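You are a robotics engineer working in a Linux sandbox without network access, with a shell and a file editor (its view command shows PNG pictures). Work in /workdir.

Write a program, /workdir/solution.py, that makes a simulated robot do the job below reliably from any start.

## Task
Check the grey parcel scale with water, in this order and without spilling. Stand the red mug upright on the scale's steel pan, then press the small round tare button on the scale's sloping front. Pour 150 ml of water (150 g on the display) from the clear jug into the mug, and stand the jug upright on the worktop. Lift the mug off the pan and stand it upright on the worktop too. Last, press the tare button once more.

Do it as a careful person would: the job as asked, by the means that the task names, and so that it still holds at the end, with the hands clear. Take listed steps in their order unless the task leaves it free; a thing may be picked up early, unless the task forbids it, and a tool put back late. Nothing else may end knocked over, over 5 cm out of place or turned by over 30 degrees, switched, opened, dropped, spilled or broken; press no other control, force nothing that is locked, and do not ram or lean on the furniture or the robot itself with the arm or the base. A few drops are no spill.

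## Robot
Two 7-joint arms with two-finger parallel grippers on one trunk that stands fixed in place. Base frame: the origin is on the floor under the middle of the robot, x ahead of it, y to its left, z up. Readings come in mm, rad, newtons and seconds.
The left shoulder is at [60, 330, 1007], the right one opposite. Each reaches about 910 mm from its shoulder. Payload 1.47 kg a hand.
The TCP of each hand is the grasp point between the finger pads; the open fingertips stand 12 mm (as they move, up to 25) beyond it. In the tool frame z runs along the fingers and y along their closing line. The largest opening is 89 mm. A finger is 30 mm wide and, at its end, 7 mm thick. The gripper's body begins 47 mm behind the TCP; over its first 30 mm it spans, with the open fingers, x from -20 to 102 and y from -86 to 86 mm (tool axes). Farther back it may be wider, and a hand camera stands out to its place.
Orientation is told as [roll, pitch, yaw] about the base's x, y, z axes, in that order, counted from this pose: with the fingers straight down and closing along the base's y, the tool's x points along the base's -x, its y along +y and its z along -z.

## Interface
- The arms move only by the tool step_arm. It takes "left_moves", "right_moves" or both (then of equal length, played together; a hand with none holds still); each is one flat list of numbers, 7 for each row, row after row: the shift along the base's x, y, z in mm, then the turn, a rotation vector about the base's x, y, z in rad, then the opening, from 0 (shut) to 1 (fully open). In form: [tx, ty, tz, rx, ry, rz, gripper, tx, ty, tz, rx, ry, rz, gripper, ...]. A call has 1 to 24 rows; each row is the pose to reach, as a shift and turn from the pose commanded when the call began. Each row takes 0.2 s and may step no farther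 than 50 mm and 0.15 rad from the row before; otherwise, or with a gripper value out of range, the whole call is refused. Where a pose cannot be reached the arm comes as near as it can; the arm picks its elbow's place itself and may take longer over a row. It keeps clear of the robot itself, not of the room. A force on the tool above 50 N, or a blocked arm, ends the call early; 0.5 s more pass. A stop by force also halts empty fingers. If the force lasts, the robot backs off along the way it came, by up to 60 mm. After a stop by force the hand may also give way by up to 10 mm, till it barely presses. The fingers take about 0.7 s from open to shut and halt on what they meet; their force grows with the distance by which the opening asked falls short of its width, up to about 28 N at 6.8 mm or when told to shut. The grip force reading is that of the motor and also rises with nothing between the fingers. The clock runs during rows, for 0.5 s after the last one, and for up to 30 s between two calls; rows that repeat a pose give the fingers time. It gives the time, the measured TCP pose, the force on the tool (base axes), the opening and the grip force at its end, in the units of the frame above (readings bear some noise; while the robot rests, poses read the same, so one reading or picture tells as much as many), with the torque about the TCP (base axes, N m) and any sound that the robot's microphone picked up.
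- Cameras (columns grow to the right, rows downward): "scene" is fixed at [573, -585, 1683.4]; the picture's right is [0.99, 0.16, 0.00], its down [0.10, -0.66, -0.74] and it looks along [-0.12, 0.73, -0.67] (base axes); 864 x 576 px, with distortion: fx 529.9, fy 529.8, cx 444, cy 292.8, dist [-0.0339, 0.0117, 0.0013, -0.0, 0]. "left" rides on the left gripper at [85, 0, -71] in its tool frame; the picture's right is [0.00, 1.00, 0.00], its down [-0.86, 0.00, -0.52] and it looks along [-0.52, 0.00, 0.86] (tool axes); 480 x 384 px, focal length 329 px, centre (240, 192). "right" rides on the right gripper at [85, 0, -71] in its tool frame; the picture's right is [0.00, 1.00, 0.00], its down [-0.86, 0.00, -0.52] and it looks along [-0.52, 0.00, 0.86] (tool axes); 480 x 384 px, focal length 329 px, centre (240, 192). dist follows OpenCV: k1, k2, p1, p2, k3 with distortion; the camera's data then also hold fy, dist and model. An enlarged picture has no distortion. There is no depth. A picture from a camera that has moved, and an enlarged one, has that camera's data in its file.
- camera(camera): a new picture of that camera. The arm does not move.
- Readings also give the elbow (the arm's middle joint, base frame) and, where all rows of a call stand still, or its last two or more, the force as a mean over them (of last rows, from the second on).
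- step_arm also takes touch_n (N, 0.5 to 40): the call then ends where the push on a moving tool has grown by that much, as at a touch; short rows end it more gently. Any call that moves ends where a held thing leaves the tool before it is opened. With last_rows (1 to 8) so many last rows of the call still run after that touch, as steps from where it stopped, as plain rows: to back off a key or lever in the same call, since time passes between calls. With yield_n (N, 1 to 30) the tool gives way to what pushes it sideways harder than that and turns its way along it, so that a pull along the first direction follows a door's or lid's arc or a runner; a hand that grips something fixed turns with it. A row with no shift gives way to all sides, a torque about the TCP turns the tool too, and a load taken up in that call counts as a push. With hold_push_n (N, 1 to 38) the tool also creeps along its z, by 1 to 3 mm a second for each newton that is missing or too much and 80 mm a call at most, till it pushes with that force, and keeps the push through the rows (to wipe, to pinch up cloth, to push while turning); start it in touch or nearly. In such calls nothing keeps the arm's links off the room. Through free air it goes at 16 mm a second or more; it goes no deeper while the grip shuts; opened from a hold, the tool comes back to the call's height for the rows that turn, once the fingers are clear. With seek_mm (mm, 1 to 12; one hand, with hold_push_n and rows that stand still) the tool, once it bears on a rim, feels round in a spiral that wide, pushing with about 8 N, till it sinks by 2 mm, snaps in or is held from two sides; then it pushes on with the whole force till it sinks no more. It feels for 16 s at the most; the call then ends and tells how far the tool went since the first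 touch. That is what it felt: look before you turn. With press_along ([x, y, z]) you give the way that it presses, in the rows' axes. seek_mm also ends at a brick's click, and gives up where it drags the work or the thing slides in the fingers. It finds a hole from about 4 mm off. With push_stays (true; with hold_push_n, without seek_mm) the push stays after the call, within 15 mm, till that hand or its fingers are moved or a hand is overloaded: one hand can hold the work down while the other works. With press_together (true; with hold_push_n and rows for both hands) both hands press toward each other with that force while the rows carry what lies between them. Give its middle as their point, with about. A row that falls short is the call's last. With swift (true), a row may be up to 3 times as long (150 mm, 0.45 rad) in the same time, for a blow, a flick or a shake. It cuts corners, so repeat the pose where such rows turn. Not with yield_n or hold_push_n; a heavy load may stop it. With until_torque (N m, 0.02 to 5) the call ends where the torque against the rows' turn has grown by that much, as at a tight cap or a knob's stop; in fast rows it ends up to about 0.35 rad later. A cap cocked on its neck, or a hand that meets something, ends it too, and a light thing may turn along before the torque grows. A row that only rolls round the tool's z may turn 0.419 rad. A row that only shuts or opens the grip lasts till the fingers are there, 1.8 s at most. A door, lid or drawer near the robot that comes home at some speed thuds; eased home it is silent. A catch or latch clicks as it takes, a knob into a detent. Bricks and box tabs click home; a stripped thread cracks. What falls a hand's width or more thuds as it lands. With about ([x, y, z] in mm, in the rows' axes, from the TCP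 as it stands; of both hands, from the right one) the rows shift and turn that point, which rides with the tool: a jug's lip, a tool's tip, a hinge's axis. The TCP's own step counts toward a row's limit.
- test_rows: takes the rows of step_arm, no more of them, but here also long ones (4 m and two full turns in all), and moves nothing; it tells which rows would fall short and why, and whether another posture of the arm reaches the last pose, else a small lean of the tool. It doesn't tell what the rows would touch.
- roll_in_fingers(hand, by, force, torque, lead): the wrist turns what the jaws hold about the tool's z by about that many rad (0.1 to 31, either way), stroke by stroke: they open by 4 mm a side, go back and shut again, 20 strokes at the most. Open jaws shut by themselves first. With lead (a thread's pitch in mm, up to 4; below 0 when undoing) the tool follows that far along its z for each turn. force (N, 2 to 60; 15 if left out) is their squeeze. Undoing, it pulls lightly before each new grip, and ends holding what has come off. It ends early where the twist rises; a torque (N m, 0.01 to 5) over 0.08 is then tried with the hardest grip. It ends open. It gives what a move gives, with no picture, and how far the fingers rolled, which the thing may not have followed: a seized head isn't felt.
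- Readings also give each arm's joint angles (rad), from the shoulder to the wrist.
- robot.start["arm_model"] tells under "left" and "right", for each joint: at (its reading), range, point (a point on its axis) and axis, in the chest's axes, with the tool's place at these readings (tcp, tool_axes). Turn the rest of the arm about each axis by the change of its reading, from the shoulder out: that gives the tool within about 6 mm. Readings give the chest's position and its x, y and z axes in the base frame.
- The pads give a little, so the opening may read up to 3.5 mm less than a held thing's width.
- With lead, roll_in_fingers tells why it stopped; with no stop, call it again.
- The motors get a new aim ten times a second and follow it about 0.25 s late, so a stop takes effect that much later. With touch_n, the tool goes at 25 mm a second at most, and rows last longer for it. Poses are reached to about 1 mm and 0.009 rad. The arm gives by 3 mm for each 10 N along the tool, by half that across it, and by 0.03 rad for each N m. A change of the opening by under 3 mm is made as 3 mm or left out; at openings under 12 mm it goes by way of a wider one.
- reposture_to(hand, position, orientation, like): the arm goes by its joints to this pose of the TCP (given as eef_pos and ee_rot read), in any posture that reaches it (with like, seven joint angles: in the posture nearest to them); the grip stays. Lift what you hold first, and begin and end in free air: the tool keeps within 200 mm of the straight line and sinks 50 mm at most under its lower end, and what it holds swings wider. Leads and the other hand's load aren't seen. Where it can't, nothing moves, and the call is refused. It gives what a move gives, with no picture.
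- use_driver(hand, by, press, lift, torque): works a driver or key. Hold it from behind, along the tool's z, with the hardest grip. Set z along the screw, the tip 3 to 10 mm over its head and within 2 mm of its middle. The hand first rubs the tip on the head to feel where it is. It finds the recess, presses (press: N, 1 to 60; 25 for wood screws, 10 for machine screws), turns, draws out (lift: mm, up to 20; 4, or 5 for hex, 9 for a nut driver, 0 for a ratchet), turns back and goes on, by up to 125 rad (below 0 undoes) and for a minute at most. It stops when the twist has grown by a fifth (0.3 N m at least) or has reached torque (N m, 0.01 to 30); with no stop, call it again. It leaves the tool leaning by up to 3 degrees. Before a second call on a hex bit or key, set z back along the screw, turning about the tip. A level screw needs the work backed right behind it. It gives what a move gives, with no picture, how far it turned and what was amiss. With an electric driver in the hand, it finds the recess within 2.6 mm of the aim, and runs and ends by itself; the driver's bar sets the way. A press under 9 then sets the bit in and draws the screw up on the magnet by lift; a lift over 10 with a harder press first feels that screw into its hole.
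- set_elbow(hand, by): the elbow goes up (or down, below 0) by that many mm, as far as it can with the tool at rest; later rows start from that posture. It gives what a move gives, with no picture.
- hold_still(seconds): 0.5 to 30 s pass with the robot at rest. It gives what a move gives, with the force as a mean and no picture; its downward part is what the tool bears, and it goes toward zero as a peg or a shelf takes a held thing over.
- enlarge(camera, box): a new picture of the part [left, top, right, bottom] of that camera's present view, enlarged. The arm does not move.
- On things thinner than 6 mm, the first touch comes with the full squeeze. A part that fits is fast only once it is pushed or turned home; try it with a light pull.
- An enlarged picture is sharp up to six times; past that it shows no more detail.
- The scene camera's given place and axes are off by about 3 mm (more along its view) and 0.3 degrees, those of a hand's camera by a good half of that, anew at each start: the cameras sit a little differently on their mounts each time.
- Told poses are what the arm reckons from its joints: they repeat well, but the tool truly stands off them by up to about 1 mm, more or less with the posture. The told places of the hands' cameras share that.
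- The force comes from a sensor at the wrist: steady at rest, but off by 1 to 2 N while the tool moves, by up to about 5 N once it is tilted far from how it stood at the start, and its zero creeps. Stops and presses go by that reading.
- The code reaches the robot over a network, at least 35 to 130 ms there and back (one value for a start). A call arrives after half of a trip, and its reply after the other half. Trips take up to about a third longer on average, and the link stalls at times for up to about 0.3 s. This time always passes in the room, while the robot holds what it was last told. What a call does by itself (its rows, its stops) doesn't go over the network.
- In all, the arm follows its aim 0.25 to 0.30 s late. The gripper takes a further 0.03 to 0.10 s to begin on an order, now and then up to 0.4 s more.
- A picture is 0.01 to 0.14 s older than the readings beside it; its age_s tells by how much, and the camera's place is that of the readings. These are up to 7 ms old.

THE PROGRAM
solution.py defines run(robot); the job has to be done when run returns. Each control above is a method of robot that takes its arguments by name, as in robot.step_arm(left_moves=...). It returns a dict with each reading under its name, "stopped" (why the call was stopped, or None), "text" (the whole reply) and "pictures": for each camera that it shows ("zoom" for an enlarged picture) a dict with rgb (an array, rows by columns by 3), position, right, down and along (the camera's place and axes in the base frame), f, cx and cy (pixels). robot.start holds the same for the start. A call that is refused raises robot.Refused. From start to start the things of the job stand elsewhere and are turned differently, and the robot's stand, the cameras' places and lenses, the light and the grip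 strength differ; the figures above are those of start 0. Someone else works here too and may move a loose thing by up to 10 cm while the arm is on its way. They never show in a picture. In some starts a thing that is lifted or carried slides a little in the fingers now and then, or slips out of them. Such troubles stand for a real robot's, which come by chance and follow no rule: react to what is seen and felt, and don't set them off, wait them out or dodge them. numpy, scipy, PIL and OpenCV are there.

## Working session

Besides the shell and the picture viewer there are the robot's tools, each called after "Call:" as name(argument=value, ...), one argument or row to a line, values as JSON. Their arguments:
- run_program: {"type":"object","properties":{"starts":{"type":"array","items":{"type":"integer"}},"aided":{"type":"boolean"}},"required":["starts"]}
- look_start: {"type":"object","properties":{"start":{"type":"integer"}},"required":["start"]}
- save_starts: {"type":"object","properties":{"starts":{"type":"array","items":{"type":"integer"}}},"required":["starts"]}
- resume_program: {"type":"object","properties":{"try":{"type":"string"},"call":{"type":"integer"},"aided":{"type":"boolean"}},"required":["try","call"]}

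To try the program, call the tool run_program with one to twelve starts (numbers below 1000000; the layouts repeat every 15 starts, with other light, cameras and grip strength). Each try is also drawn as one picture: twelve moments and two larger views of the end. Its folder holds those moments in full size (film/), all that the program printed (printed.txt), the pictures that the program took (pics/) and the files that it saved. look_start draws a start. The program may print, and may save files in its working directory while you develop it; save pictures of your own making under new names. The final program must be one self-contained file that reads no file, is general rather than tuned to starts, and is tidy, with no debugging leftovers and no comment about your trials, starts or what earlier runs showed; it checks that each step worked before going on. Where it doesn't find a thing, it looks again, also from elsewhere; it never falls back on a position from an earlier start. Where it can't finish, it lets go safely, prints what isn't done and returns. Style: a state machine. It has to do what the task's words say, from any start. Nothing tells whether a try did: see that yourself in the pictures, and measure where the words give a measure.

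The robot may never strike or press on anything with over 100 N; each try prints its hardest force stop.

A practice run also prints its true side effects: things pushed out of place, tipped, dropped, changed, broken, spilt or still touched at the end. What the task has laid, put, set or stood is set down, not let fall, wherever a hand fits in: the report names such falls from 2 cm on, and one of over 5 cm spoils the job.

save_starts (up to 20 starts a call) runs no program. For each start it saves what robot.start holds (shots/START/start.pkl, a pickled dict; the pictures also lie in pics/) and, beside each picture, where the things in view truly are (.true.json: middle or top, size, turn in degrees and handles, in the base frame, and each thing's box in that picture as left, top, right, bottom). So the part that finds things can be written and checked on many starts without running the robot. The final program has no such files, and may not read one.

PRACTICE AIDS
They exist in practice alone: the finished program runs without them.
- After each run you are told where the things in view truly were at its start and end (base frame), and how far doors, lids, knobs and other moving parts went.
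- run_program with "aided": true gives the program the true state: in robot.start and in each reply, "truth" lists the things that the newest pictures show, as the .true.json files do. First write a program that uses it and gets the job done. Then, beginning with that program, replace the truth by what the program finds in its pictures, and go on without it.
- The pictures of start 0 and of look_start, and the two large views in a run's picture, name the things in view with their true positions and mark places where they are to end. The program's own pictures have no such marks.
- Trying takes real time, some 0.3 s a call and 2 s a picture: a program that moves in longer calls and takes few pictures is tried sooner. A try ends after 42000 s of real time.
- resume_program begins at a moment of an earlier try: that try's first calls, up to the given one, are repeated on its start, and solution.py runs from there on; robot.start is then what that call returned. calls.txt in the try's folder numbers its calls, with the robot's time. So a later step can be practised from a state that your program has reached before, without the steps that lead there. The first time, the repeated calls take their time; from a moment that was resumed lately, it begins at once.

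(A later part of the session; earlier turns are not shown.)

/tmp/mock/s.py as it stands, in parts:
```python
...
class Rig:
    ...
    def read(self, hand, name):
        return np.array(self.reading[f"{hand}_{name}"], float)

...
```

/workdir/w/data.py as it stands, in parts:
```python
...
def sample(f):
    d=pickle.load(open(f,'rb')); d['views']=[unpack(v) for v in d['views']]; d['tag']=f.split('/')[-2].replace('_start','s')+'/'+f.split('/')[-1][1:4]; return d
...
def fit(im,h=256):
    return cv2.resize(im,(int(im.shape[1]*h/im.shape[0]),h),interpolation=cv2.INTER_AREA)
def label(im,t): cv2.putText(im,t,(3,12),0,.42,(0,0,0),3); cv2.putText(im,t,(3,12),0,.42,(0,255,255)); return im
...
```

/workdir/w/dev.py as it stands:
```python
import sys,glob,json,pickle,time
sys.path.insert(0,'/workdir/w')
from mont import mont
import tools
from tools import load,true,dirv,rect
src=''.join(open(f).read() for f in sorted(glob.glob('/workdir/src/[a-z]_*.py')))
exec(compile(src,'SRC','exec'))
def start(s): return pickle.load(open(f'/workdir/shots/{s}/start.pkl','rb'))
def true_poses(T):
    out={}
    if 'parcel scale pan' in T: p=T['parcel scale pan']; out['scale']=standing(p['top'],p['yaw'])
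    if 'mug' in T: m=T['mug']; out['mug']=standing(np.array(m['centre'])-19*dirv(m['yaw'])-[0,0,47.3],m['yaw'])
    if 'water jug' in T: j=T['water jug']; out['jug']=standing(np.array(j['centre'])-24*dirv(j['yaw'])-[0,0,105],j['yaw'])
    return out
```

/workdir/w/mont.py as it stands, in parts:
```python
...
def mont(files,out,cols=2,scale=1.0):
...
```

Call:
run_program(
  starts=[11,8,6,12,4,14],
  aided=true,
)

```text
start 11: the program ran to its end; ended at 270 s after 163 calls; force stops 0; side effects: none; picture: runs/023_start11/film.png
truly, at the start (base frame, mm): mug middle [398.0, -80.0, 957.0], turned 0.0 degrees; parcel scale pan top [715.0, 108.0, 1015.0], turned -90.0 degrees; parcel scale tare button middle [551.0, 48.0, 974.0], slid to -0.0 (shut 0.0, open 2.0); water jug middle [333.0, 139.0, 1015.0], turned -148.0 degrees; short worktop top [590.0, -70.0, 910.0], turned 0.0 degrees; parcel scale middle [695.0, 108.0, 1120.0], turned -90.0 degrees
truly, at the end (base frame, mm): mug middle [398.0, -84.0, 957.0], turned -4.0 degrees; parcel scale pan top [715.0, 108.0, 1015.0], turned -90.0 degrees; parcel scale tare button middle [551.0, 48.0, 974.0], slid to -0.0 (shut 0.0, open 2.0); water jug middle [329.0, 140.0, 1015.0], turned -146.0 degrees
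truly, parts that move: parcel scale tare button slides from 0 (shut) to 2 (open) mm: -0 at the start, -0 to 1.8 on the way, -0 at the end
_jug scene [351.4 150.6 911.1] -147 ERR [-1.9 -1.1  1.1] 0.5 deg 0.1s
[ 125.4| 267]    pick_up weight 13.2 width 18.0 cpu 1
[ 125.4| 267] == aim
[ 130.4| 280]   v22 find_mug scene [ 677.7  104.2 1014.3] -16 ERR [-0.  -4.  -0.4] 0.0 deg 0.2s
[ 134.0| 292]   v23 find_held_jug scene [ 560.5  -62.8 1103.6] -124 ERR [1.8 2.4 4.8] 2.0 deg tilt 50.7 in hand [-0.  -3.2  1.1] bar [-0.5  2.3  1.1] 0.1s
[ 139.8| 307]    look_from right cpu 1
[ 139.8| 308]   v24 display right 0 tilt 50.66  Fz -12.5 M [ -40.8 -186.6 -110. ] lip [ 9.9  0.8 75.2]
[ 141.8| 340] == dry pour; brimming 71
[ 141.8| 346]   v25 find_held_jug scene [ 555.4  -75.6 1092. ] -125 ERR [ 5.5 -1.6  2.7] 2.7 deg tilt 58.7 in hand [ 0.9 -3.6 -1.2] bar [-0.4 -0.3  0. ] 0.1s
[ 143.0| 349] == stand_jug
[ 177.6| 470]    release F [-3.6 -1.8  3.2] unladen -0.3 z 907.1
[ 184.3| 483]   v26 find_jug scene [348.5 155.1 911.4] -148 ERR [-0.4  1.7  1.4] 2.2 deg 0.1s
[ 184.3| 483] == take_mug
[ 184.3| 485]   v27 find_mug scene [ 678.9  107.3 1014.6] -16 ERR [ 1.1 -0.9 -0.1] 0.0 deg 0.2s
[ 184.3| 514]   reposture left off by 0.44
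[ 197.5| 518]   reposture left off by 0.07
[ 203.4| 524]    begin left cost 1.7 open 89 pitch 45 heading -3 q [ 1.8 -0.6 -1.2  1.9 -1.   0.8  0.6] cpu 11
[ 204.5| 527]   v28 find_mug left [ 678.1  108.1 1016.8] -16 ERR [ 0.4 -0.2  2.1] 0.0 deg 0.3s
[ 207.5| 532]   v29 find_mug left [ 679.3  107.8 1015.8] -16 ERR [ 1.5 -0.4  1.1] 0.0 deg 0.3s
[ 210.7| 542]   v30 find_mug scene [ 679.1  108.2 1016. ] -16 ERR [ 1.4 -0.1  1.3] 0.0 deg 2.4s
[ 217.8| 555]    pick_up weight 3.1 width 78.1 cpu 3
[ 217.8| 555] == stand_mug
[ 238.4| 596]    release F [0.5 0.2 1.6] unladen -0.4 z 909.3
[ 244.3| 604]   v31 find_mug left [379.6 -83.7 910.4] -4 ERR [ 0.5 -1.   0.7] 0.0 deg 0.3s
[ 244.3| 604] == tare
[ 244.3| 606]    refresh_scale [ 716.8  107.7 1012.3] -89.6 lean 0.4 worktop 909.3 scene_error [2.7 4.1 2.2] ERR [ 1.8 -0.3 -2.7] 0.4 cpu 0
[ 250.0| 613]    begin left cost 1.7 open 0 pitch 67 heading 0 q [ 1.8  0.1 -1.1  1.7 -0.3  1.2  1.9] cpu 1
[ 250.0| 614]   v32 find_button left [552.2  45.4 971.6] ERR [ 1.2 -2.6 -4.4] 0.0s
[ 253.9| 624]   stop: stopped in row 11 (left hand): touch
[ 253.9| 624]    heard: click
[ 264.9| 637]    look_from left cpu 0
[ 264.9| 637]   v33 display left 0 
[ 264.9| 637] == clear
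[ 269.4| 644]   v34 find_jug scene [349.  154.8 911.4] -148 ERR [0.1 1.4 1.4] 2.0 deg 0.1s
[ 269.4| 646]   v35 find_mug scene [380.8 -82.1 910.7] -4 ERR [1.7 0.6 1. ] 0.0 deg 0.2s
The scale is checked.

start 8: the program ran to its end; ended at 119 s after 62 calls; force stops 0; side effects: red mug tipped; picture: runs/023_start8/film.png
truly, at the start (base frame, mm): mug middle [590.0, -65.0, 957.0], turned -154.0 degrees; parcel scale pan top [675.0, 293.0, 1015.0], turned -45.0 degrees; parcel scale tare button middle [602.0, 135.0, 974.0], slid to -0.0 (shut 0.0, open 2.0); water jug middle [399.0, -8.0, 1015.0], turned 112.0 degrees; short worktop top [714.0, 49.0, 910.0], turned 45.0 degrees; parcel scale middle [661.0, 279.0, 1120.0], turned -45.0 degrees
truly, at the end (base frame, mm): mug middle [639.0, 6.0, 978.0], turned -151.0 degrees; parcel scale pan top [675.0, 293.0, 1015.0], turned -45.0 degrees; parcel scale tare button middle [602.0, 135.0, 974.0], slid to -0.0 (shut 0.0, open 2.0); water jug middle [399.0, -8.0, 1015.0], turned 112.0 degrees; short worktop top [714.0, 49.0, 910.0], turned 45.0 degrees
truly, parts that move: parcel scale tare button slides from 0 (shut) to 2 (open) mm: -0 at the start, -0 to -0 on the way, -0 at the end
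d_mug left [605.2 -57.3 909. ] -156 ERR [-2.  -1.3 -0.7] 1.0 deg 0.2s
[  50.7| 103]    begin left cost 1.8 open 89 pitch 72 heading 136 q [ 0.6  0.3  0.   1.4 -0.1  1.1  0.3] cpu 5
[  51.8| 106]   v13 find_mug left [605.3 -57.6 908.9] -156 ERR [-1.9 -1.7 -0.8] 1.0 deg 0.3s
[  51.8| 108]   v14 find_jug scene [406.8 -32.7 913. ] -248 ERR [-1.2 -2.5  3. ] 0.1 deg 0.1s
[  55.4| 113]   v15 find_mug left [606.  -57.  911.5] -156 ERR [-1.3 -1.1  1.8] 1.0 deg 0.4s
[  58.6| 119]   v16 find_mug left [605.6 -57.2 908.1] -156 ERR [-1.6 -1.3 -1.6] 1.0 deg 0.2s
[  63.5| 127]    pick_up weight 2.4 width 78.4 cpu 1
[  63.5| 127] == stand_mug
[  63.5| 133]   stop: stopped in row 6 (left hand): the held thing left the tool; the commanded pose is now the 
[  66.7| 137]    release F [0.2 0.3 0.5] unladen -0.0 z 1021.9
standing the mug in its place: the mug has slipped out of the fingers
[  72.8| 150] == take_mug
[  75.1| 155]    look_from left cpu 0
[  75.1| 157]   v17 find_mug left None 0.8s
[  78.1| 162]    look_from left cpu 0
[  78.1| 165]   v18 find_mug left None 1.0s
[  84.1| 176]    look_from left cpu 0
[  84.1| 179]   v19 find_mug left None 1.0s
[  84.1| 183]   v20 find_mug left None 1.0s
[  84.1| 187]   v21 find_mug scene None 1.1s
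[  84.1| 192]   v22 find_mug scene [623.5 -17.  947.4] -127 LYING ERR [-32.1 -32.2  16.7] 91.1 deg 1.3s
[  84.1| 200]   reposture left off by 0.01
taking the mug: neither arm has a way to carry the mug
[  93.8| 204] == take_mug
[  93.8| 204]    look_from None cpu 0
[  98.0| 214]    look_from right cpu 0
[  98.0| 216]   v23 find_mug right None 1.0s
[ 103.2| 225]    look_from None cpu 0
[ 103.2| 228]   v24 find_mug left None 1.0s
[ 103.2| 232]   v25 find_mug scene None 1.1s
[ 103.2| 237]   v26 find_mug scene [623.7 -16.1 946. ] -127 LYING ERR [-31.9 -31.4  15.3] 91.1 deg 1.3s
taking the mug: neither arm has a way to carry the mug
[ 103.2| 237] == take_mug
[ 103.2| 237]    look_from None cpu 0
[ 111.5| 249]    look_from right cpu 0
[ 111.5| 251]   v27 find_mug right None 0.8s
[ 116.5| 262]    look_from None cpu 0
[ 116.5| 264]   v28 find_mug left [617.3  -3.9 945.5] -185 LYING ERR [-38.3 -19.1  14.8] 96.1 deg 1.0s
taking the mug: neither arm has a way to carry the mug
[ 116.5| 264] == take_mug
[ 116.5| 268]   v29 find_mug scene None 0.9s
[ 116.5| 272]   v30 find_mug left [615.8  -0.4 948.4] -187 LYING ERR [-39.8 -15.6  17.7] 96.7 deg 0.8s
taking the mug: neither arm has a way to carry the mug
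Not done: taking the mug, and the steps after it.

start 6: the program ran to its end; ended at 298 s after 182 calls; force stops 0; side effects: none; picture: runs/023_start6/film.png
truly, at the start (base frame, mm): mug middle [579.0, 23.0, 957.0], turned 152.0 degrees; parcel scale pan top [718.0, 322.0, 1015.0], turned -45.0 degrees; parcel scale tare button middle [645.0, 164.0, 974.0], slid to -0.0 (shut 0.0, open 2.0); water jug middle [402.0, 116.0, 1015.0], turned 5.0 degrees; short worktop top [714.0, 120.0, 910.0], turned 45.0 degrees
truly, at the end (base frame, mm): mug middle [586.0, 28.0, 957.0], turned 123.0 degrees; parcel scale pan top [718.0, 322.0, 1015.0], turned -45.0 degrees; parcel scale tare button middle [645.0, 164.0, 974.0], slid to -0.0 (shut 0.0, open 2.0); water jug middle [397.0, 127.0, 1015.0], turned 1.0 degrees; short worktop top [714.0, 120.0, 910.0], turned 45.0 degrees
truly, parts that move: parcel scale tare button slides from 0 (shut) to 2 (open) mm: -0 at the start, -0 to 1.3 on the way, -0 at the end
0.2 1.2 2.4] 2.0 deg 0.3s
[ 153.0| 341]   v31 find_held_jug scene [ 518.2  409.  1105.2] -216 ERR [ 1.3 -0.4  3.2] 2.1 deg tilt 49.5 in hand [-1.1 -2.1 -2.8] bar [ 1.5 -3.5 -2.8] 0.0s
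[ 153.0| 348]   reposture right off by 0.03
[ 159.1| 356]    look_from right cpu 1
[ 159.1| 358]   v32 display right 0 tilt 49.46  Fz -12.0 M [  26.7 -114.   120. ] lip [10.4  4.9 81.8]
[ 161.4| 376] == dry pour; brimming 73
[ 161.4| 380]   v33 find_held_jug scene [ 506.   413.3 1096.4] -213 ERR [3.6 2.6 4.3] 2.2 deg tilt 59.9 in hand [-0.6 -1.8 -2.3] bar [ 1.7 -2.4 -2.9] 0.1s
[ 162.5| 389] == stand_jug
[ 204.3| 511]    release F [ 3.  -0.3  1.3] unladen -0.1 z 913.2
[ 210.3| 523]   v34 find_jug scene None 0.1s
[ 216.7| 533]    look_from left cpu 0
[ 216.7| 534]   v35 find_jug left [371.7 127.1 909.9] 2 ERR [-1.3  0.6 -0.1] 1.1 deg 0.1s
[ 216.7| 534] == take_mug
[ 216.7| 535]   v36 find_mug scene [ 690.6  294.9 1016.9] -212 ERR [0.1 1.4 2.2] 2.0 deg 0.3s
[ 233.8| 571]    begin left cost 1.5 open 89 pitch 72 heading -155 q [ 0.9  0.4 -1.2  1.2  0.5  1.5 -0.3] cpu 10
[ 234.9| 573]   v37 find_mug left [ 690.2  294.8 1016.7] -208 ERR [-0.2  1.3  2. ] 2.0 deg 0.2s
[ 234.9| 575]   v38 find_jug scene None 0.1s
[ 238.1| 580]   v39 find_mug left [ 689.9  295.5 1015.3] -208 ERR [-0.6  2.   0.6] 2.0 deg 0.3s
[ 241.2| 585]   v40 find_mug left [ 689.1  294.5 1013.4] -208 ERR [-1.3  1.  -1.3] 2.0 deg 0.2s
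[ 246.0| 596]    pick_up weight 3.1 width 77.2 cpu 1
[ 246.0| 596] == stand_mug
[ 264.2| 631]    release F [ 0.6 -0.1  1.3] unladen -0.3 z 908.8
[ 270.6| 640]   v41 find_mug left [595.2  13.8 910.3] -236 ERR [-1.1  1.7  0.6] 1.0 deg 0.2s
[ 270.6| 640] == tare
[ 270.6| 642]    refresh_scale [ 719.1  323.8 1014.5] -44.4 lean 1.3 worktop 908.8 scene_error [ 4.1  6.5 -8.5] ERR [ 1.1  1.8 -0.5] 0.6 cpu 0
[ 275.4| 648]    begin left cost 0.7 open 0 pitch 59 heading 0 q [ 1.6  0.7 -1.4  1.5  0.2  1.2  0.5] cpu 1
[ 275.4| 649]   v42 find_button left [645.2 164.1 973.2] ERR [ 1.2  1.1 -2.8] 0.0s
[ 279.3| 659]   stop: stopped in row 12 (left hand): touch
[ 279.3| 659]    heard: click
[ 289.7| 671]    look_from left cpu 0
[ 289.7| 671]   v43 display left 0 
[ 289.7| 671] == clear
[ 289.7| 674]   reposture left off by 0.03
[ 294.7| 679]   v44 find_jug scene None 0.1s
[ 297.9| 684]    look_from left cpu 0
[ 297.9| 685]   v45 find_jug left [373.4 127.5 910.4] 1 ERR [0.4 0.9 0.4] 0.5 deg 0.1s
[ 297.9| 685]   v46 find_mug left [597.1  13.1 910.7] -236 ERR [0.7 1.  1. ] 1.0 deg 0.2s
The scale is checked.

start 12: the program ran to its end; ended at 432 s after 259 calls; force stops 0; side effects: none; picture: runs/023_start12/film.png
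truly, at the start (base frame, mm): mug middle [609.0, -90.0, 957.0], turned 109.0 degrees; parcel scale pan top [730.0, 239.0, 1015.0], turned -45.0 degrees; parcel scale tare button middle [657.0, 81.0, 974.0], slid to -0.0 (shut 0.0, open 2.0); water jug middle [412.0, 97.0, 1015.0], turned -132.0 degrees
truly, at the end (base frame, mm): mug middle [597.0, -116.0, 957.0], turned -161.0 degrees; parcel scale pan top [730.0, 239.0, 1015.0], turned -45.0 degrees; parcel scale tare button middle [657.0, 81.0, 974.0], slid to -0.0 (shut 0.0, open 2.0); water jug middle [400.0, 111.0, 1015.0], turned -121.0 degrees
truly, parts that move: parcel scale tare button slides from 0 (shut) to 2 (open) mm: -0 at the start, -0 to 0.9 on the way, -0 at the end
0.1s
[ 279.3| 611]    pick_up weight 12.1 width 18.0 cpu 1
[ 279.3| 611] == aim
[ 282.7| 620]   v38 find_mug scene [ 701.4  209.9 1012.6] -168 ERR [-1.6  3.2 -2.1] 10.0 deg 0.2s
[ 286.3| 629]    look_from None cpu 0
[ 286.3| 629]    look_from None cpu 0
[ 290.2| 638]    look_from None cpu 0
[ 290.2| 638]    look_from None cpu 0
[ 293.2| 645]    look_from None cpu 0
[ 293.2| 645]    look_from None cpu 0
[ 297.2| 655]   v39 find_held_jug scene [391.6  99.5 969.2] -122 ERR [-3.9  4.9  0.2] 2.2 deg tilt 15.7 in hand [-1.7 -7.3  5.5] bar [-0.1  1.1  1.6] 0.1s
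[ 305.9| 677]   v40 display scene 0 tilt 48.42  Fz -10.4 M [-267.8   21.6  100. ] lip [ 9.1 -9.6 74.6]
[ 309.4| 725] == dry pour; brimming 74
[ 310.8| 751] == stand_jug
[ 341.6| 861]    release F [-0.6  0.1  4.6] unladen -1.9 z 907.1
[ 348.9| 875]   v41 find_jug scene [411.5 134.7 909.5] -123 ERR [-0.9  3.1 -0.5] 2.0 deg 0.1s
[ 348.9| 875] == take_mug
[ 354.0| 883]    look_from left cpu 0
[ 354.0| 885]   v42 find_mug left [ 705.   208.2 1011.5] -176 ERR [ 2.   1.5 -3.2] 2.0 deg 0.9s
[ 369.4| 917]    begin left cost 1.6 open 89 pitch 45 heading 165 q [ 0.  -0.2  0.2  2.   0.1  0.5 -0. ] cpu 11
[ 370.6| 920]   v43 find_mug left [ 701.5  208.7 1015.2] -176 ERR [-1.5  2.   0.5] 2.0 deg 0.3s
[ 370.6| 922]   v44 find_jug scene [411.2 135.1 909.1] -123 ERR [-1.1  3.6 -0.9] 2.5 deg 0.1s
[ 373.9| 927]   v45 find_mug left [ 702.2  208.5 1014.6] -176 ERR [-0.7  1.8 -0.1] 2.0 deg 0.2s
[ 377.1| 934]   v46 find_mug scene [ 701.6  210.6 1011.8] -180 ERR [-1.4  4.  -2.9] 2.0 deg 1.1s
[ 382.9| 944]    pick_up weight 3.0 width 79.0 cpu 2
[ 382.9| 944] == stand_mug
[ 404.7| 982]    release F [0.  2.4 4.6] unladen -1.4 z 906.4
[ 411.5| 993]   v47 find_mug left [ 613.7 -108.5  912.2] -159 ERR [-1.3  1.3  2.5] 2.3 deg 0.3s
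[ 411.5| 993] == tare
[ 411.5| 995]    refresh_scale [ 730.9  240.4 1014.1] -44.9 lean 0.3 worktop 910.4 scene_error [ 1.6 -2.1  0.9] ERR [ 0.9  1.4 -0.9] 0.1 cpu 0
[ 416.4|1002]    begin left cost 0.2 open 0 pitch 59 heading 0 q [ 0.6  0.5  0.1  1.2 -0.6  1.4  1.6] cpu 1
[ 416.4|1003]   v48 find_button left [657.   82.7 974.3] ERR [ 1.   2.7 -1.7] 0.0s
[ 420.3|1016]   stop: stopped in row 13 (left hand): touch
[ 420.3|1016]    heard: click
[ 425.9|1022]   v49 display scene 0 
[ 425.9|1022] == clear
[ 431.7|1034]   v50 find_jug scene [411.9 133.8 911. ] -119 ERR [-0.5  2.2  1. ] 1.8 deg 0.2s
[ 431.7|1035]   v51 find_mug scene [ 613.2 -110.1  911.6] -163 ERR [-1.7 -0.3  1.9] 1.7 deg 0.3s
The scale is checked.

start 4: the program ran to its end; ended at 193 s after 127 calls; force stops 0; side effects: none; picture: runs/023_start4/film.png
truly, at the start (base frame, mm): mug middle [530.0, -22.0, 957.0], turned -146.0 degrees; parcel scale pan top [618.0, 351.0, 1009.0], turned -45.0 degrees; parcel scale tare button middle [546.0, 192.0, 971.0], slid to -0.0 (shut 0.0, open 2.0); water jug middle [347.0, 102.0, 1015.0], turned 164.0 degrees; short worktop top [679.0, 85.0, 910.0], turned 45.0 degrees
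truly, at the end (base frame, mm): mug middle [603.0, 305.0, 1058.0], turned -54.0 degrees; parcel scale tare button middle [546.0, 192.0, 971.0], slid to -0.0 (shut 0.0, open 2.0); water jug middle [347.0, 102.0, 1015.0], turned 164.0 degrees; short worktop top [679.0, 85.0, 910.0], turned 45.0 degrees
truly, parts that move: parcel scale tare button slides from 0 (shut) to 2 (open) mm: -0 at the start, -0 to 1.6 on the way, -0 at the end
62]   v25 find_jug left [370.7  97.4 909. ] 43 ERR [ 0.7  2.  -1. ] 120.8 deg 0.1s
[ 120.1| 263]   v26 find_mug scene [ 590.   321.7 1010.8] -54 ERR [-1.8  1.3  0.1] 0.0 deg 0.2s
taking the jug: the jug has been moved
[ 120.1| 263] == take_jug
[ 120.1| 266]   v27 find_mug scene [ 590.3  321.3 1011.1] -54 ERR [-1.6  1.   0.4] 0.0 deg 0.2s
[ 125.2| 273]    look_from left cpu 0
[ 125.2| 274]   v28 find_jug left [369.9  95.4 907.5] -196 ERR [-0.2  0.  -2.5] 0.0 deg 0.1s
[ 130.9| 285]    begin left cost 1.1 open 44 pitch 14 heading 149 q [ 1.   0.5  0.5  1.5 -0.7  2.5  2.7] cpu 2
[ 132.0| 289]   v29 find_jug scene None 0.1s
[ 132.0| 290]   v30 find_jug left [371.9  98.7 908.6] 40 ERR [ 1.8  3.3 -1.4] 123.8 deg 0.1s
[ 132.0| 292]   v31 find_mug scene [ 590.2  321.7 1011. ] -54 ERR [-1.6  1.4  0.3] 0.0 deg 0.3s
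taking the jug: the jug has been moved
[ 132.0| 292] == take_jug
[ 132.0| 294]   v32 find_mug scene [ 591.   319.5 1013.3] -56 ERR [-0.9 -0.9  2.6] 2.0 deg 0.3s
[ 137.2| 302]    look_from left cpu 0
[ 137.2| 302]   v33 find_jug left [370.   95.7 907.6] -198 ERR [-0.   0.3 -2.4] 1.8 deg 0.1s
[ 143.1| 315]    begin left cost 1.1 open 44 pitch 14 heading 149 q [ 1.   0.4  0.5  1.6 -0.7  2.4  2.7] cpu 2
[ 144.2| 319]   v34 find_jug scene None 0.1s
[ 144.2| 320]   v35 find_jug left [290.1  35.5 904. ] -83 ERR [-80.  -59.9  -6. ] 112.8 deg 0.1s
[ 144.2| 322]   v36 find_mug scene [ 590.2  321.1 1011.3] -54 ERR [-1.6  0.8  0.6] 0.0 deg 0.3s
taking the jug: the jug has been moved
[ 144.2| 322] == take_jug
[ 144.2| 324]   v37 find_mug scene [ 590.2  321.7 1011. ] -54 ERR [-1.6  1.3  0.3] 0.0 deg 0.3s
[ 151.6| 336]    look_from left cpu 1
[ 151.6| 337]   v38 find_jug left None 0.1s
[ 158.6| 350]    look_from right cpu 1
[ 158.6| 351]   v39 find_jug right None 0.1s
[ 165.1| 363]    look_from left cpu 1
[ 165.1| 364]   v40 find_jug left None 0.1s
[ 165.1| 365]   v41 find_jug left None 0.1s
[ 165.1| 367]   v42 find_jug scene None 0.1s
[ 165.1| 369]   v43 find_jug scene None 0.6s
[ 168.2| 374]    look_from left cpu 0
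[ 168.2| 375]   v44 find_jug left None 0.4s
[ 175.0| 386]    look_from right cpu 1
[ 175.0| 388]   v45 find_jug right None 0.4s
[ 181.8| 400]    look_from left cpu 1
[ 181.8| 401]   v46 find_jug left None 0.5s
[ 185.6| 408]    look_from left cpu 0
[ 185.6| 409]   v47 find_jug left None 0.5s
[ 193.1| 421]    look_from right cpu 1
[ 193.1| 422]   v48 find_jug right None 0.4s
taking the jug: the jug isn't found
Not done: taking the jug, and the steps after it.

start 14: the program ran to its end; ended at 246 s after 154 calls; force stops 0; side effects: none; picture: runs/023_start14/film.png
truly, at the start (base frame, mm): mug middle [620.0, -80.0, 957.0], turned 67.0 degrees; parcel scale pan top [694.0, 275.0, 1015.0], turned -45.0 degrees; parcel scale tare button middle [620.0, 117.0, 974.0], slid to -0.0 (shut 0.0, open 2.0); water jug middle [484.0, 35.0, 1015.0], turned 140.0 degrees; short worktop top [679.0, 85.0, 910.0], turned 45.0 degrees
truly, at the end (base frame, mm): mug middle [619.0, -84.0, 957.0], turned 77.0 degrees; parcel scale pan top [694.0, 275.0, 1015.0], turned -45.0 degrees; parcel scale tare button middle [620.0, 117.0, 974.0], slid to -0.0 (shut 0.0, open 2.0); water jug middle [479.0, 31.0, 1015.0], turned 137.0 degrees; short worktop top [679.0, 85.0, 910.0], turned 45.0 degrees
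truly, parts that move: parcel scale tare button slides from 0 (shut) to 2 (open) mm: -0 at the start, -0 to 1.1 on the way, -0 at the end
.9  18.5 911.3] -221 ERR [ 0.5 -1.   1.3] 1.2 deg 0.2s
[ 109.7| 240]    pick_up weight 12.7 width 17.6 cpu 1
[ 109.7| 240] == aim
[ 113.6| 251]   v22 find_mug scene [ 662.2  244.5 1012.4] 64 ERR [-1.8  0.8 -2.3] 1.0 deg 0.2s
[ 116.3| 261]   v23 find_held_jug scene [ 460.   317.2 1107.8] -201 ERR [ 0.2  2.9 -1.1] 6.0 deg tilt 54.2 in hand [ 2.7 -7.1  0.7] bar [1.4 7.4 2.7] 0.1s
[ 121.3| 273]    look_from right cpu 1
[ 121.3| 274]   v24 display right 0 tilt 54.48  Fz -12.4 M [  -7.9 -133.9    0. ] lip [10.6  1.4 72.4]
[ 123.1| 278] == dry pour; brimming 72
[ 123.1| 279]   v25 find_held_jug right [ 473.4  340.2 1089.4] -207 ERR [ 0.6 -6.2  1. ] 2.3 deg tilt 58.1 in hand [-1.  -5.2 -0.6] bar [0.2 0.4 3.8] 0.0s
[ 124.3| 282] == stand_jug
[ 155.1| 367]    release F [-2.8  1.7  1.3] unladen 0.1 z 912.3
[ 161.8| 382]   v26 find_jug scene [496.   12.1 910.1] -224 ERR [-0.5 -2.5  0.1] 0.9 deg 0.1s
[ 161.8| 382] == take_mug
[ 161.8| 384]   v27 find_mug scene [ 662.6  244.  1012.5] 64 ERR [-1.4  0.2 -2.2] 1.0 deg 0.2s
[ 183.8| 437]    begin left cost 4.0 open 36 pitch 60 heading -72 q [ 0.2 -0.1  0.   1.7 -0.   1.   0.1] cpu 17
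[ 184.9| 440]   v28 find_mug left [ 665.1  244.1 1014.3] 64 ERR [ 1.1  0.3 -0.4] 1.0 deg 0.2s
[ 184.9| 441]   v29 find_jug scene [498.4  11.2 912.8] -225 ERR [ 1.9 -3.4  2.8] 1.5 deg 0.1s
[ 188.2| 447]   v30 find_mug left [ 665.4  244.7 1014.1] 68 ERR [ 1.4  0.9 -0.6] 3.0 deg 0.3s
[ 191.3| 453]   v31 find_mug scene [ 663.9  243.4 1013.3] 64 ERR [-0.1 -0.4 -1.4] 1.0 deg 0.2s
[ 195.6| 463]    pick_up weight 2.9 width 12.0 cpu 1
[ 195.6| 463] == stand_mug
[ 214.2| 501]    release F [ 0.  -1.5  2.4] unladen -0.1 z 907.4
[ 220.6| 510]   v32 find_mug left [ 615.  -102.3  910.4] 76 ERR [0.3 0.2 0.7] 1.0 deg 0.2s
[ 220.6| 510] == tare
[ 220.6| 512]    refresh_scale [ 691.3  277.3 1013.4] -44.2 lean 1.0 worktop 909.4 scene_error [-4.6  7.9  0.4] ERR [-2.7  2.3 -1.6] 0.8 cpu 0
[ 226.7| 520]    begin left cost 4.3 open 0 pitch 85 heading 0 q [ 0.3  0.4  0.1  1.2 -0.1  1.6  0.2] cpu 0
[ 226.7| 521]   v33 find_button left [620.2 116.5 971.6] ERR [ 0.2  0.5 -4.4] 0.0s
[ 230.6| 531]   stop: stopped in row 11 (left hand): touch
[ 230.6| 531]    heard: click
[ 242.2| 546]    look_from left cpu 0
[ 242.2| 546]   v34 display left 0 
[ 242.2| 546] == clear
[ 245.6| 552]   v35 find_jug scene [500.9  12.2 914.8] -225 ERR [ 4.3 -2.5  4.8] 1.6 deg 0.1s
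[ 245.6| 553]   v36 find_mug scene [ 617.  -102.5  910.5] 76 ERR [ 2.2 -0.   0.8] 1.0 deg 0.2s
The scale is checked.
```

```bash
cd /workdir; cut -c1-175 runs/023_start12/printed.txt | head -90; echo; cut -c1-175 runs/023_start8/printed.txt | head -28
```

```text
[   0.0|   0] == survey
[   7.8|  13]   v1 find_mug scene [ 616.1 -107.9  909. ] -252 ERR [ 0.9  0.1 -0.7] 1.0 deg 0.5s
[   7.8|  16]   v2 find_mug scene [ 616.  -108.2  910.5] -252 ERR [ 0.8 -0.3  0.8] 1.0 deg 0.4s
[   7.8|  19]   v3 find_scale scene [ 733.2  236.9 1014.8] -45 ERR [ 3.2 -2.1 -0.2] 0.3 deg 0.8s
[  13.5|  25]    look_from right cpu 0
[  13.5|  26]   v4 find_mug right [ 614.3 -107.9  910.4] -252 ERR [-0.9  0.1  0.7] 1.0 deg 0.3s
[  13.5|  28]   v5 find_mug scene [ 616.1 -107.7  909.3] -252 ERR [ 0.9  0.2 -0.4] 1.0 deg 0.4s
[  13.5|  31]   v6 find_scale scene [ 730.2  236.1 1016.2] -44 ERR [ 0.2 -2.9  1.2] 0.6 deg 0.5s
[  13.5|  31]    refresh_scale [ 730.2  236.1 1016.2] -44.5 lean 0.3 worktop 910.4 scene_error [ 1.8  0.2 -1.1] ERR [ 0.2 -2.9  1.2] 0.5 cpu 1
[  13.5|  34]   v7 find_jug scene None 0.6s
[  24.3|  48]    look_from left cpu 1
[  24.3|  50]   v8 find_jug left [428.2 116.5 911.2] -132 ERR [0.1 1.7 1.2] 0.4 deg 0.6s
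[  27.0|  54]    look_from left cpu 0
[  27.0|  55]   v9 find_jug left [428.2 116.7 910.6] -132 ERR [0.1 1.9 0.6] 0.0 deg 0.1s
[  27.0|  55] == take_mug
[  27.0|  56]   v10 find_mug left [ 616.3 -104.5  910.8] -252 ERR [1.1 3.5 1.1] 1.0 deg 0.3s
[  34.9|  69]    begin left cost 1.9 open 89 pitch 60 heading 169 q [ 0.   0.5  0.7  1.3  0.1  1.1 -0.9] cpu 3
[  36.0|  71]   v11 find_mug left [ 615.  -105.8  913.1] -252 ERR [-0.2  2.1  3.4] 1.0 deg 0.2s
[  36.0|  73]   v12 find_jug scene [426.7 114.9 912.7] -132 ERR [-1.4  0.   2.7] 0.3 deg 0.1s
[  39.3|  78]   v13 find_mug left [ 614.9 -106.1  912.3] -252 ERR [-0.3  1.8  2.6] 1.0 deg 0.2s
[  42.4|  84]   v14 find_mug scene [ 615.7 -106.6  908.8] 88 ERR [ 0.6  1.3 -0.9] 21.0 deg 0.3s
[  47.5|  93]    pick_up weight 3.1 width 79.0 cpu 1
[  47.5|  93] == stand_mug
[  67.3| 135]    release F [0.9 0.  4.2] unladen -1.1 z 1014.2
[  73.9| 149]   v15 find_mug left [ 702.8  207.8 1014.8] -180 ERR [-0.2  1.1  0.1] 1.8 deg 0.3s
[  73.9| 149] == tare
[  73.9| 150]    refresh_scale [ 731.2  243.5 1012.3] -44.6 lean 0.5 worktop 910.4 scene_error [ 1.2 -2.2 -2.4] ERR [ 1.2  4.5 -2.7] 0.4 cpu 0
[  80.1| 162]    begin left cost 0.5 open 0 pitch 59 heading 0 q [ 0.4  0.5  0.5  1.2 -0.8  1.5  0.1] cpu 1
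[  80.1| 164]   v16 find_button left [657.3  84.1 971.1] ERR [ 1.3  4.1 -4.9] 0.0s
[  84.1| 177]   stop: stopped in row 12 (left hand): touch
[  84.1| 177]    heard: click
[  89.4| 184]   v17 display scene 0 
[  89.4| 184] == take_jug
[  89.4| 185]   v18 find_mug scene [ 703.4  211.4 1015.3] -180 ERR [0.4 4.7 0.6] 1.8 deg 0.4s
[  95.3| 197]    look_from left cpu 0
[  95.3| 197]   v19 find_jug left [428.  116.8 912. ] -133 ERR [-0.1  2.   2. ] 1.2 deg 0.1s
[ 100.2| 216]   reposture left off by 3.16
[ 104.5| 224]   reposture left off by 0.28
[ 109.1| 224]    begin left cost 4.0 open 44 pitch 14 heading -116 q [ 0.7 -1.2 -0.3  3.  -2.2 -0.1  1.8] cpu 1
[ 110.3| 228]   v20 find_jug scene [426.8 113.  914.1] -132 ERR [-1.3 -1.8  4.1] 0.0 deg 0.1s
[ 110.3| 230]   v21 find_mug scene [ 703.7  210.2 1014. ] -180 ERR [ 0.7  3.5 -0.7] 1.8 deg 0.3s
[ 113.7| 236]   v22 find_jug scene [427.3 114.5 912.9] -131 ERR [-0.8 -0.3  2.9] 1.0 deg 0.1s
[ 116.7| 243]   v23 find_jug scene [428.  116.2 912.6] -131 ERR [-0.   1.4  2.6] 0.8 deg 0.1s
[ 125.2| 265]    pick_up weight 12.1 width 18.0 cpu 1
[ 125.2| 265] == aim
[ 129.5| 279]   v24 find_mug scene [ 737.8  196.6 1050.2] -199 LYING ERR [ 34.8 -10.   35.5] 107.5 deg 1.0s
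bringing the jug over the mug: the mug has been moved
[ 157.2| 352]    release F [-4.  -2.4  6.5] unladen -2.1 z 908.6
[ 163.9| 366] == take_jug
[ 163.9| 368]   v25 find_mug scene [ 703.9  212.6 1011.6] -180 ERR [ 0.9  5.9 -3.1] 2.0 deg 1.6s
[ 172.1| 382]    look_from left cpu 0
[ 172.1| 383]   v26 find_jug left [425.9 118.9 911.8] -131 ERR [-0.5  1.6  1.8] 1.1 deg 0.1s
[ 174.2| 391]   reposture left off by 0.00
[ 176.0| 394]   reposture left off by 0.01
[ 180.7| 399]    begin left cost 3.9 open 44 pitch 14 heading -115 q [ 0.8 -1.2  0.6  3.   2.1 -0.1 -1.6] cpu 1
[ 181.8| 403]   v27 find_jug scene [426.6 118.6 912.5] -131 ERR [0.2 1.2 2.5] 0.8 deg 0.1s
[ 181.8| 405]   v28 find_mug scene [ 703.   212.1 1011.7] -180 ERR [ 0.1  5.4 -3. ] 2.0 deg 0.3s
[ 185.3| 411]   v29 find_jug scene [426.  118.6 912.2] -131 ERR [-0.4  1.2  2.2] 0.9 deg 0.1s
[ 188.3| 417]   v30 find_jug scene [426.  118.9 911.8] -131 ERR [-0.4  1.5  1.8] 0.7 deg 0.1s
[ 196.8| 438]    pick_up weight 12.1 width 18.0 cpu 1
[ 196.8| 438] == aim
[ 200.8| 450]   v31 find_mug scene [ 737.2  194.3 1050.1] -197 LYING ERR [ 34.2 -12.4  35.4] 108.5 deg 1.7s
bringing the jug over the mug: the mug has been moved
[ 229.4| 518]    release F [0.6 0.6 7.6] unladen -2.0 z 906.6
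[ 236.4| 529] == take_jug
[ 236.4| 532]   v32 find_mug scene [ 702.8  212.3 1011.5] -180 ERR [-0.2  5.6 -3.2] 2.0 deg 1.7s
[ 236.4| 538]   reposture left off by 0.07
[ 244.4| 545]    look_from left cpu 0
[ 244.4| 546]   v33 find_jug left [422.3 120.1 910.7] -127 ERR [-0.1  1.9  0.7] 0.4 deg 0.1s
[ 252.3| 563]   reposture left off by 0.10
[ 254.1| 565]   reposture left off by 0.03
[ 255.9| 568]   reposture left off by 0.01
[ 257.5| 571]   reposture left off by 0.06
[ 259.2| 573]   reposture left off by 0.07
[ 260.8| 576]   reposture left off by 0.15
[ 263.9| 578]    begin left cost 3.9 open 44 pitch 23 heading -130 q [ 0.9 -0.9  0.4  2.8  2.3 -0.4 -1.8] cpu 1
[ 265.1| 581]   v34 find_jug scene [422.7 120.2 911.7] -125 ERR [0.3 2.  1.7] 1.9 deg 0.1s
[ 265.1| 583]   v35 find_mug scene [ 702.3  211.2 1011.5] -180 ERR [-0.7  4.5 -3.2] 2.0 deg 0.3s
[ 268.5| 589]   v36 find_jug scene [422.4 119.8 911.1] -126 ERR [-0.   1.6  1.1] 1.2 deg 0.1s
[ 271.6| 596]   v37 find_jug scene [422.6 119.7 910.9] -125 ERR [0.2 1.5 0.9] 2.1 deg 0.1s
[ 279.3| 611]    pick_up weight 12.1 width 18.0 cpu 1
[ 279.3| 611] == aim
[ 282.7| 620]   v38 find_mug scene [ 701.4  209.9 1012.6] -168 ERR [-1.6  3.2 -2.1] 10.0 deg 0.2s
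[ 286.3| 629]    look_from None cpu 0
[ 286.3| 629]    look_from None cpu 0
[ 290.2| 638]    look_from None cpu 0
[ 290.2| 638]    look_from None cpu 0
[ 293.2| 645]    look_from None cpu 0
[ 293.2| 645]    look_from None cpu 0
[ 297.2| 655]   v39 find_held_jug scene [391.6  99.5 969.2] -122 ERR [-3.9  4.9  0.2] 2.2 deg tilt 15.7 in hand [-1.7 -7.3  5.5] bar [-0.1  1.1  1.6] 0.1s

[   0.0|   0] == survey
[   7.7|  15]   v1 find_mug scene [608.4 -54.4 904.9] -156 ERR [ 1.4  2.2 -4.8] 2.0 deg 0.5s
[   7.7|  18]   v2 find_mug scene [608.4 -54.3 905.4] -156 ERR [ 1.3  2.3 -4.3] 2.0 deg 0.3s
[   7.7|  20]   v3 find_scale scene [ 679.5  297.5 1010.9] -45 ERR [ 4.5  4.5 -4.1] 0.3 deg 0.8s
[  13.8|  28]    look_from right cpu 0
[  13.8|  30]   v4 find_mug right [606.7 -60.1 910. ] -152 ERR [-0.4 -3.5  0.3] 2.0 deg 0.2s
[  13.8|  32]   v5 find_mug scene [608.1 -56.2 908.8] -156 ERR [ 1.   0.4 -0.9] 2.0 deg 0.3s
[  13.8|  35]    refresh_scale [ 678.2  292.5 1013.5] -45.0 lean 0.2 worktop 910.0 scene_error [ 1.4  3.9 -1.2] ERR [ 3.2 -0.5 -1.5] 0.0 cpu 0
[  13.8|  37]   v6 find_jug scene [407.7 -30.8 908.2] -246 ERR [-0.3 -0.6 -1.8] 1.6 deg 0.7s
[  18.0|  42]    look_from right cpu 0
[  18.0|  45]   v7 find_jug right [407.  -32.3 912.5] -247 ERR [-1.  -2.   2.5] 0.7 deg 0.2s
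[  18.0|  45] == take_mug
[  18.0|  48]   v8 find_mug right [605.8 -60.4 911.3] -172 ERR [-1.2 -3.8  1.6] 18.0 deg 1.1s
[  32.9|  69]    begin left cost 1.7 open 89 pitch 72 heading 136 q [ 0.5  0.3  0.1  1.4 -0.   1.1  0. ] cpu 5
[  34.1|  72]   v9 find_mug left [605.6 -58.1 909.6] -156 ERR [-1.5 -1.4 -0.1] 2.0 deg 0.3s
[  34.1|  74]   v10 find_jug scene [409.  -33.6 913.3] -250 ERR [ 1.  -3.4  3.3] 2.2 deg 0.1s
[  37.7|  79]   v11 find_mug left [606.2 -58.  911.8] -156 ERR [-0.9 -1.3  2.1] 2.0 deg 0.4s
[  37.7|  84]   stop: stopped in row 7 (left hand): touch
taking the mug: the left arm stopped: stopped in row 7 (left hand): the force on the tool changed by as much as was asked; the commanded pose now lies on the row's line, as fa
[  43.8|  89] == take_mug
[  43.8|  90]   v12 find_mug left [605.2 -57.3 909. ] -156 ERR [-2.  -1.3 -0.7] 1.0 deg 0.2s
[  50.7| 103]    begin left cost 1.8 open 89 pitch 72 heading 136 q [ 0.6  0.3  0.   1.4 -0.1  1.1  0.3] cpu 5
[  51.8| 106]   v13 find_mug left [605.3 -57.6 908.9] -156 ERR [-1.9 -1.7 -0.8] 1.0 deg 0.3s
[  51.8| 108]   v14 find_jug scene [406.8 -32.7 913. ] -248 ERR [-1.2 -2.5  3. ] 0.1 deg 0.1s
[  55.4| 113]   v15 find_mug left [606.  -57.  911.5] -156 ERR [-1.3 -1.1  1.8] 1.0 deg 0.4s
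[  58.6| 119]   v16 find_mug left [605.6 -57.2 908.1] -156 ERR [-1.6 -1.3 -1.6] 1.0 deg 0.2s
[  63.5| 127]    pick_up weight 2.4 width 78.4 cpu 1
[  63.5| 127] == stand_mug
```

View /workdir/runs/023_start8/film.png

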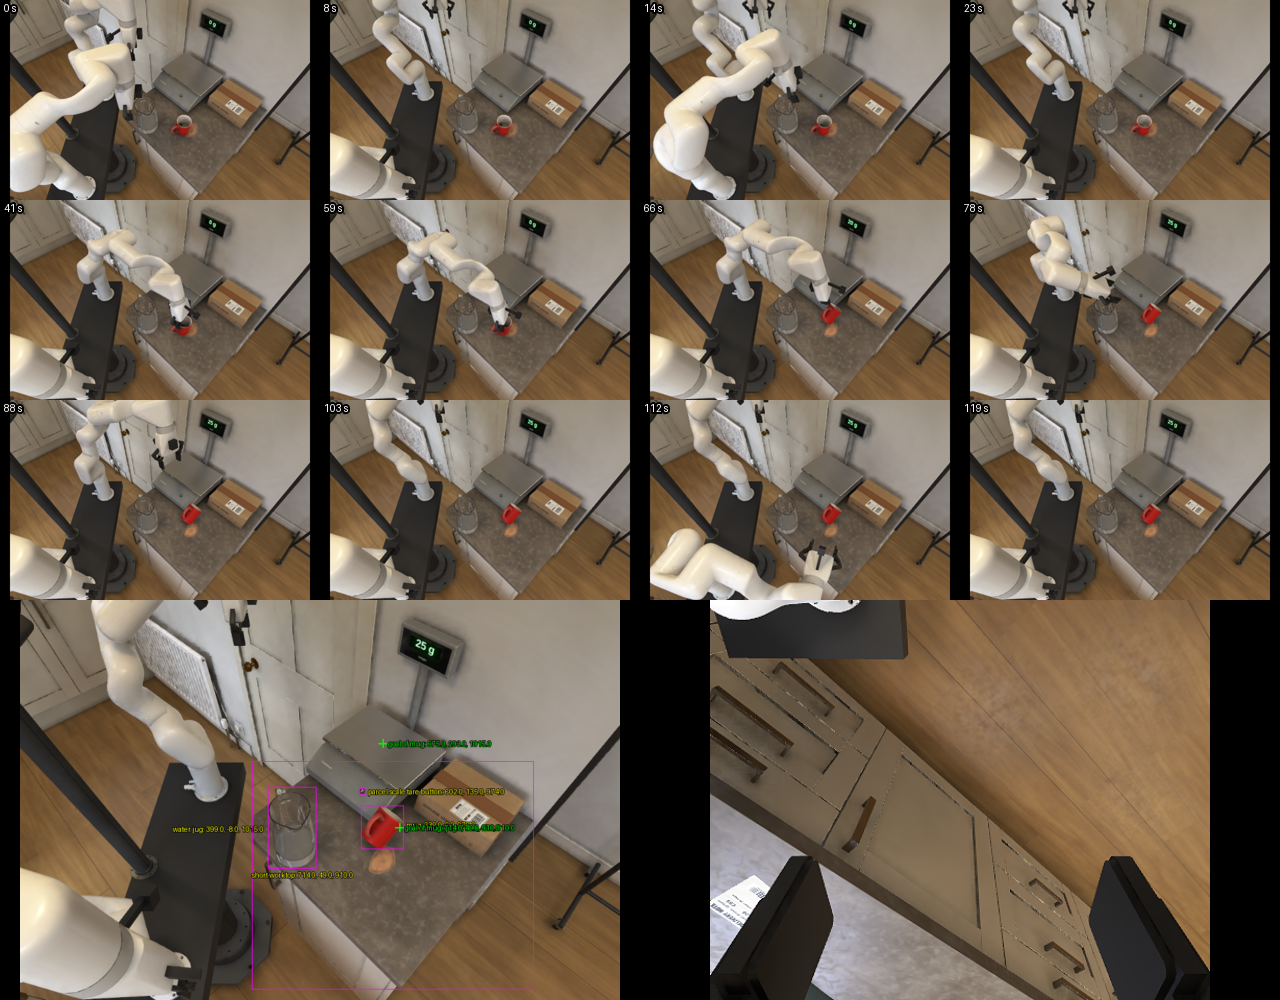

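```bash
cd /workdir && cat > w/show.py <<'E'
exec(open('/workdir/w/data.py').read())
ims=[]
for a in sys.argv[1:]:
    r,n=a.split(':')
    for k in n.split(','):
        f=glob.glob(f'/workdir/runs/{r}/v{int(k):03d}_*.pkl')[0]; d=sample(f); v=d['views'][0]
        im=v.rgb[:,:,::-1].copy(); im=fit(im,330); ims.append(label(im,d['tag']+' '+v.camera))
        print(d['tag'],{k:(t.get('centre'),t.get('tilt'),t.get('yaw'),t.get('handles')) for k,t in d.get('fresh',{}).items() if k in('mug',)})
mont(ims,'w/a.png',3)
E
python3 w/show.py 023_start8:17,19,22,28 023_start12:24,31 023_start4:25,30,35; grep -n "find_jug\|begin" runs/023_start4/printed.txt | head -14 | cut -c1-150
```

```text
023s8/017 {'mug': ([639.0, 6.0, 978.0], 49, -151.0, [[613.0, -7.0, 1024.0]])}
023s8/019 {'mug': ([639.0, 6.0, 978.0], 49, -151.0, [[613.0, -7.0, 1024.0]])}
023s8/022 {'mug': ([639.0, 6.0, 978.0], 49, -151.0, [[613.0, -7.0, 1024.0]])}
023s8/028 {'mug': ([639.0, 6.0, 978.0], 49, -151.0, [[613.0, -7.0, 1024.0]])}
023s12/024 {'mug': ([684.0, 206.0, 1062.0], 0, -178.0, [[630.0, 204.0, 1070.0]])}
023s12/031 {'mug': ([684.0, 206.0, 1062.0], 0, -178.0, [[630.0, 204.0, 1070.0]])}
023s4/025 {'mug': ([603.0, 305.0, 1058.0], 3, -54.0, [[634.0, 261.0, 1068.0]])}
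023s4/030 {'mug': ([603.0, 305.0, 1058.0], 3, -54.0, [[634.0, 261.0, 1068.0]])}
023s4/035 {'mug': ([603.0, 305.0, 1058.0], 3, -54.0, [[634.0, 261.0, 1068.0]])}
9:[  13.7|  38]   v6 find_jug scene None 0.6s
11:[  23.0|  51]   v7 find_jug left [367.5  93.8 912.2] -195 ERR [-2.6 -1.6  2.2] 0.9 deg 0.6s
13:[  25.7|  55]   v8 find_jug left [368.6  94.1 910.7] -196 ERR [-1.4 -1.3  0.7] 0.1 deg 0.1s
16:[  35.0|  73]    begin left cost 1.5 open 89 pitch 60 heading 53 q [ 0.5  0.2 -0.2  1.6  0.6  1.3 -1.5] cpu 6
18:[  36.1|  78]   v11 find_jug scene None 0.1s
27:[  82.3| 173]    begin left cost 2.1 open 0 pitch 73 heading 0 q [ 0.5 -0.1  0.   1.8 -0.3  1.3 -0.2] cpu 1
35:[  97.4| 209]   v18 find_jug left [368.6  95.  911.4] -196 ERR [-1.5 -0.3  1.4] 0.1 deg 0.1s
37:[ 106.6| 227]    begin left cost 1.4 open 44 pitch 14 heading 149 q [ 1.   0.5  0.5  1.5 -0.7  2.5  2.7] cpu 2
38:[ 107.7| 230]   v19 find_jug scene None 0.1s
39:[ 107.7| 231]   v20 find_jug left [372.   98.7 908.7] 34 ERR [ 1.9  3.3 -1.3] 130.4 deg 0.1s
45:[ 113.1| 245]   v23 find_jug left [369.8  95.2 907.9] -196 ERR [-0.3 -0.2 -2.1] 0.1 deg 0.1s
46:[ 119.0| 257]    begin left cost 1.1 open 44 pitch 14 heading 149 q [ 1.   0.5  0.5  1.6 -0.7  2.5  2.7] cpu 2
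47:[ 120.1| 261]   v24 find_jug scene None 0.1s
48:[ 120.1| 262]   v25 find_jug left [370.7  97.4 909. ] 43 ERR [ 0.7  2.  -1. ] 120.8 deg 0.1s
```

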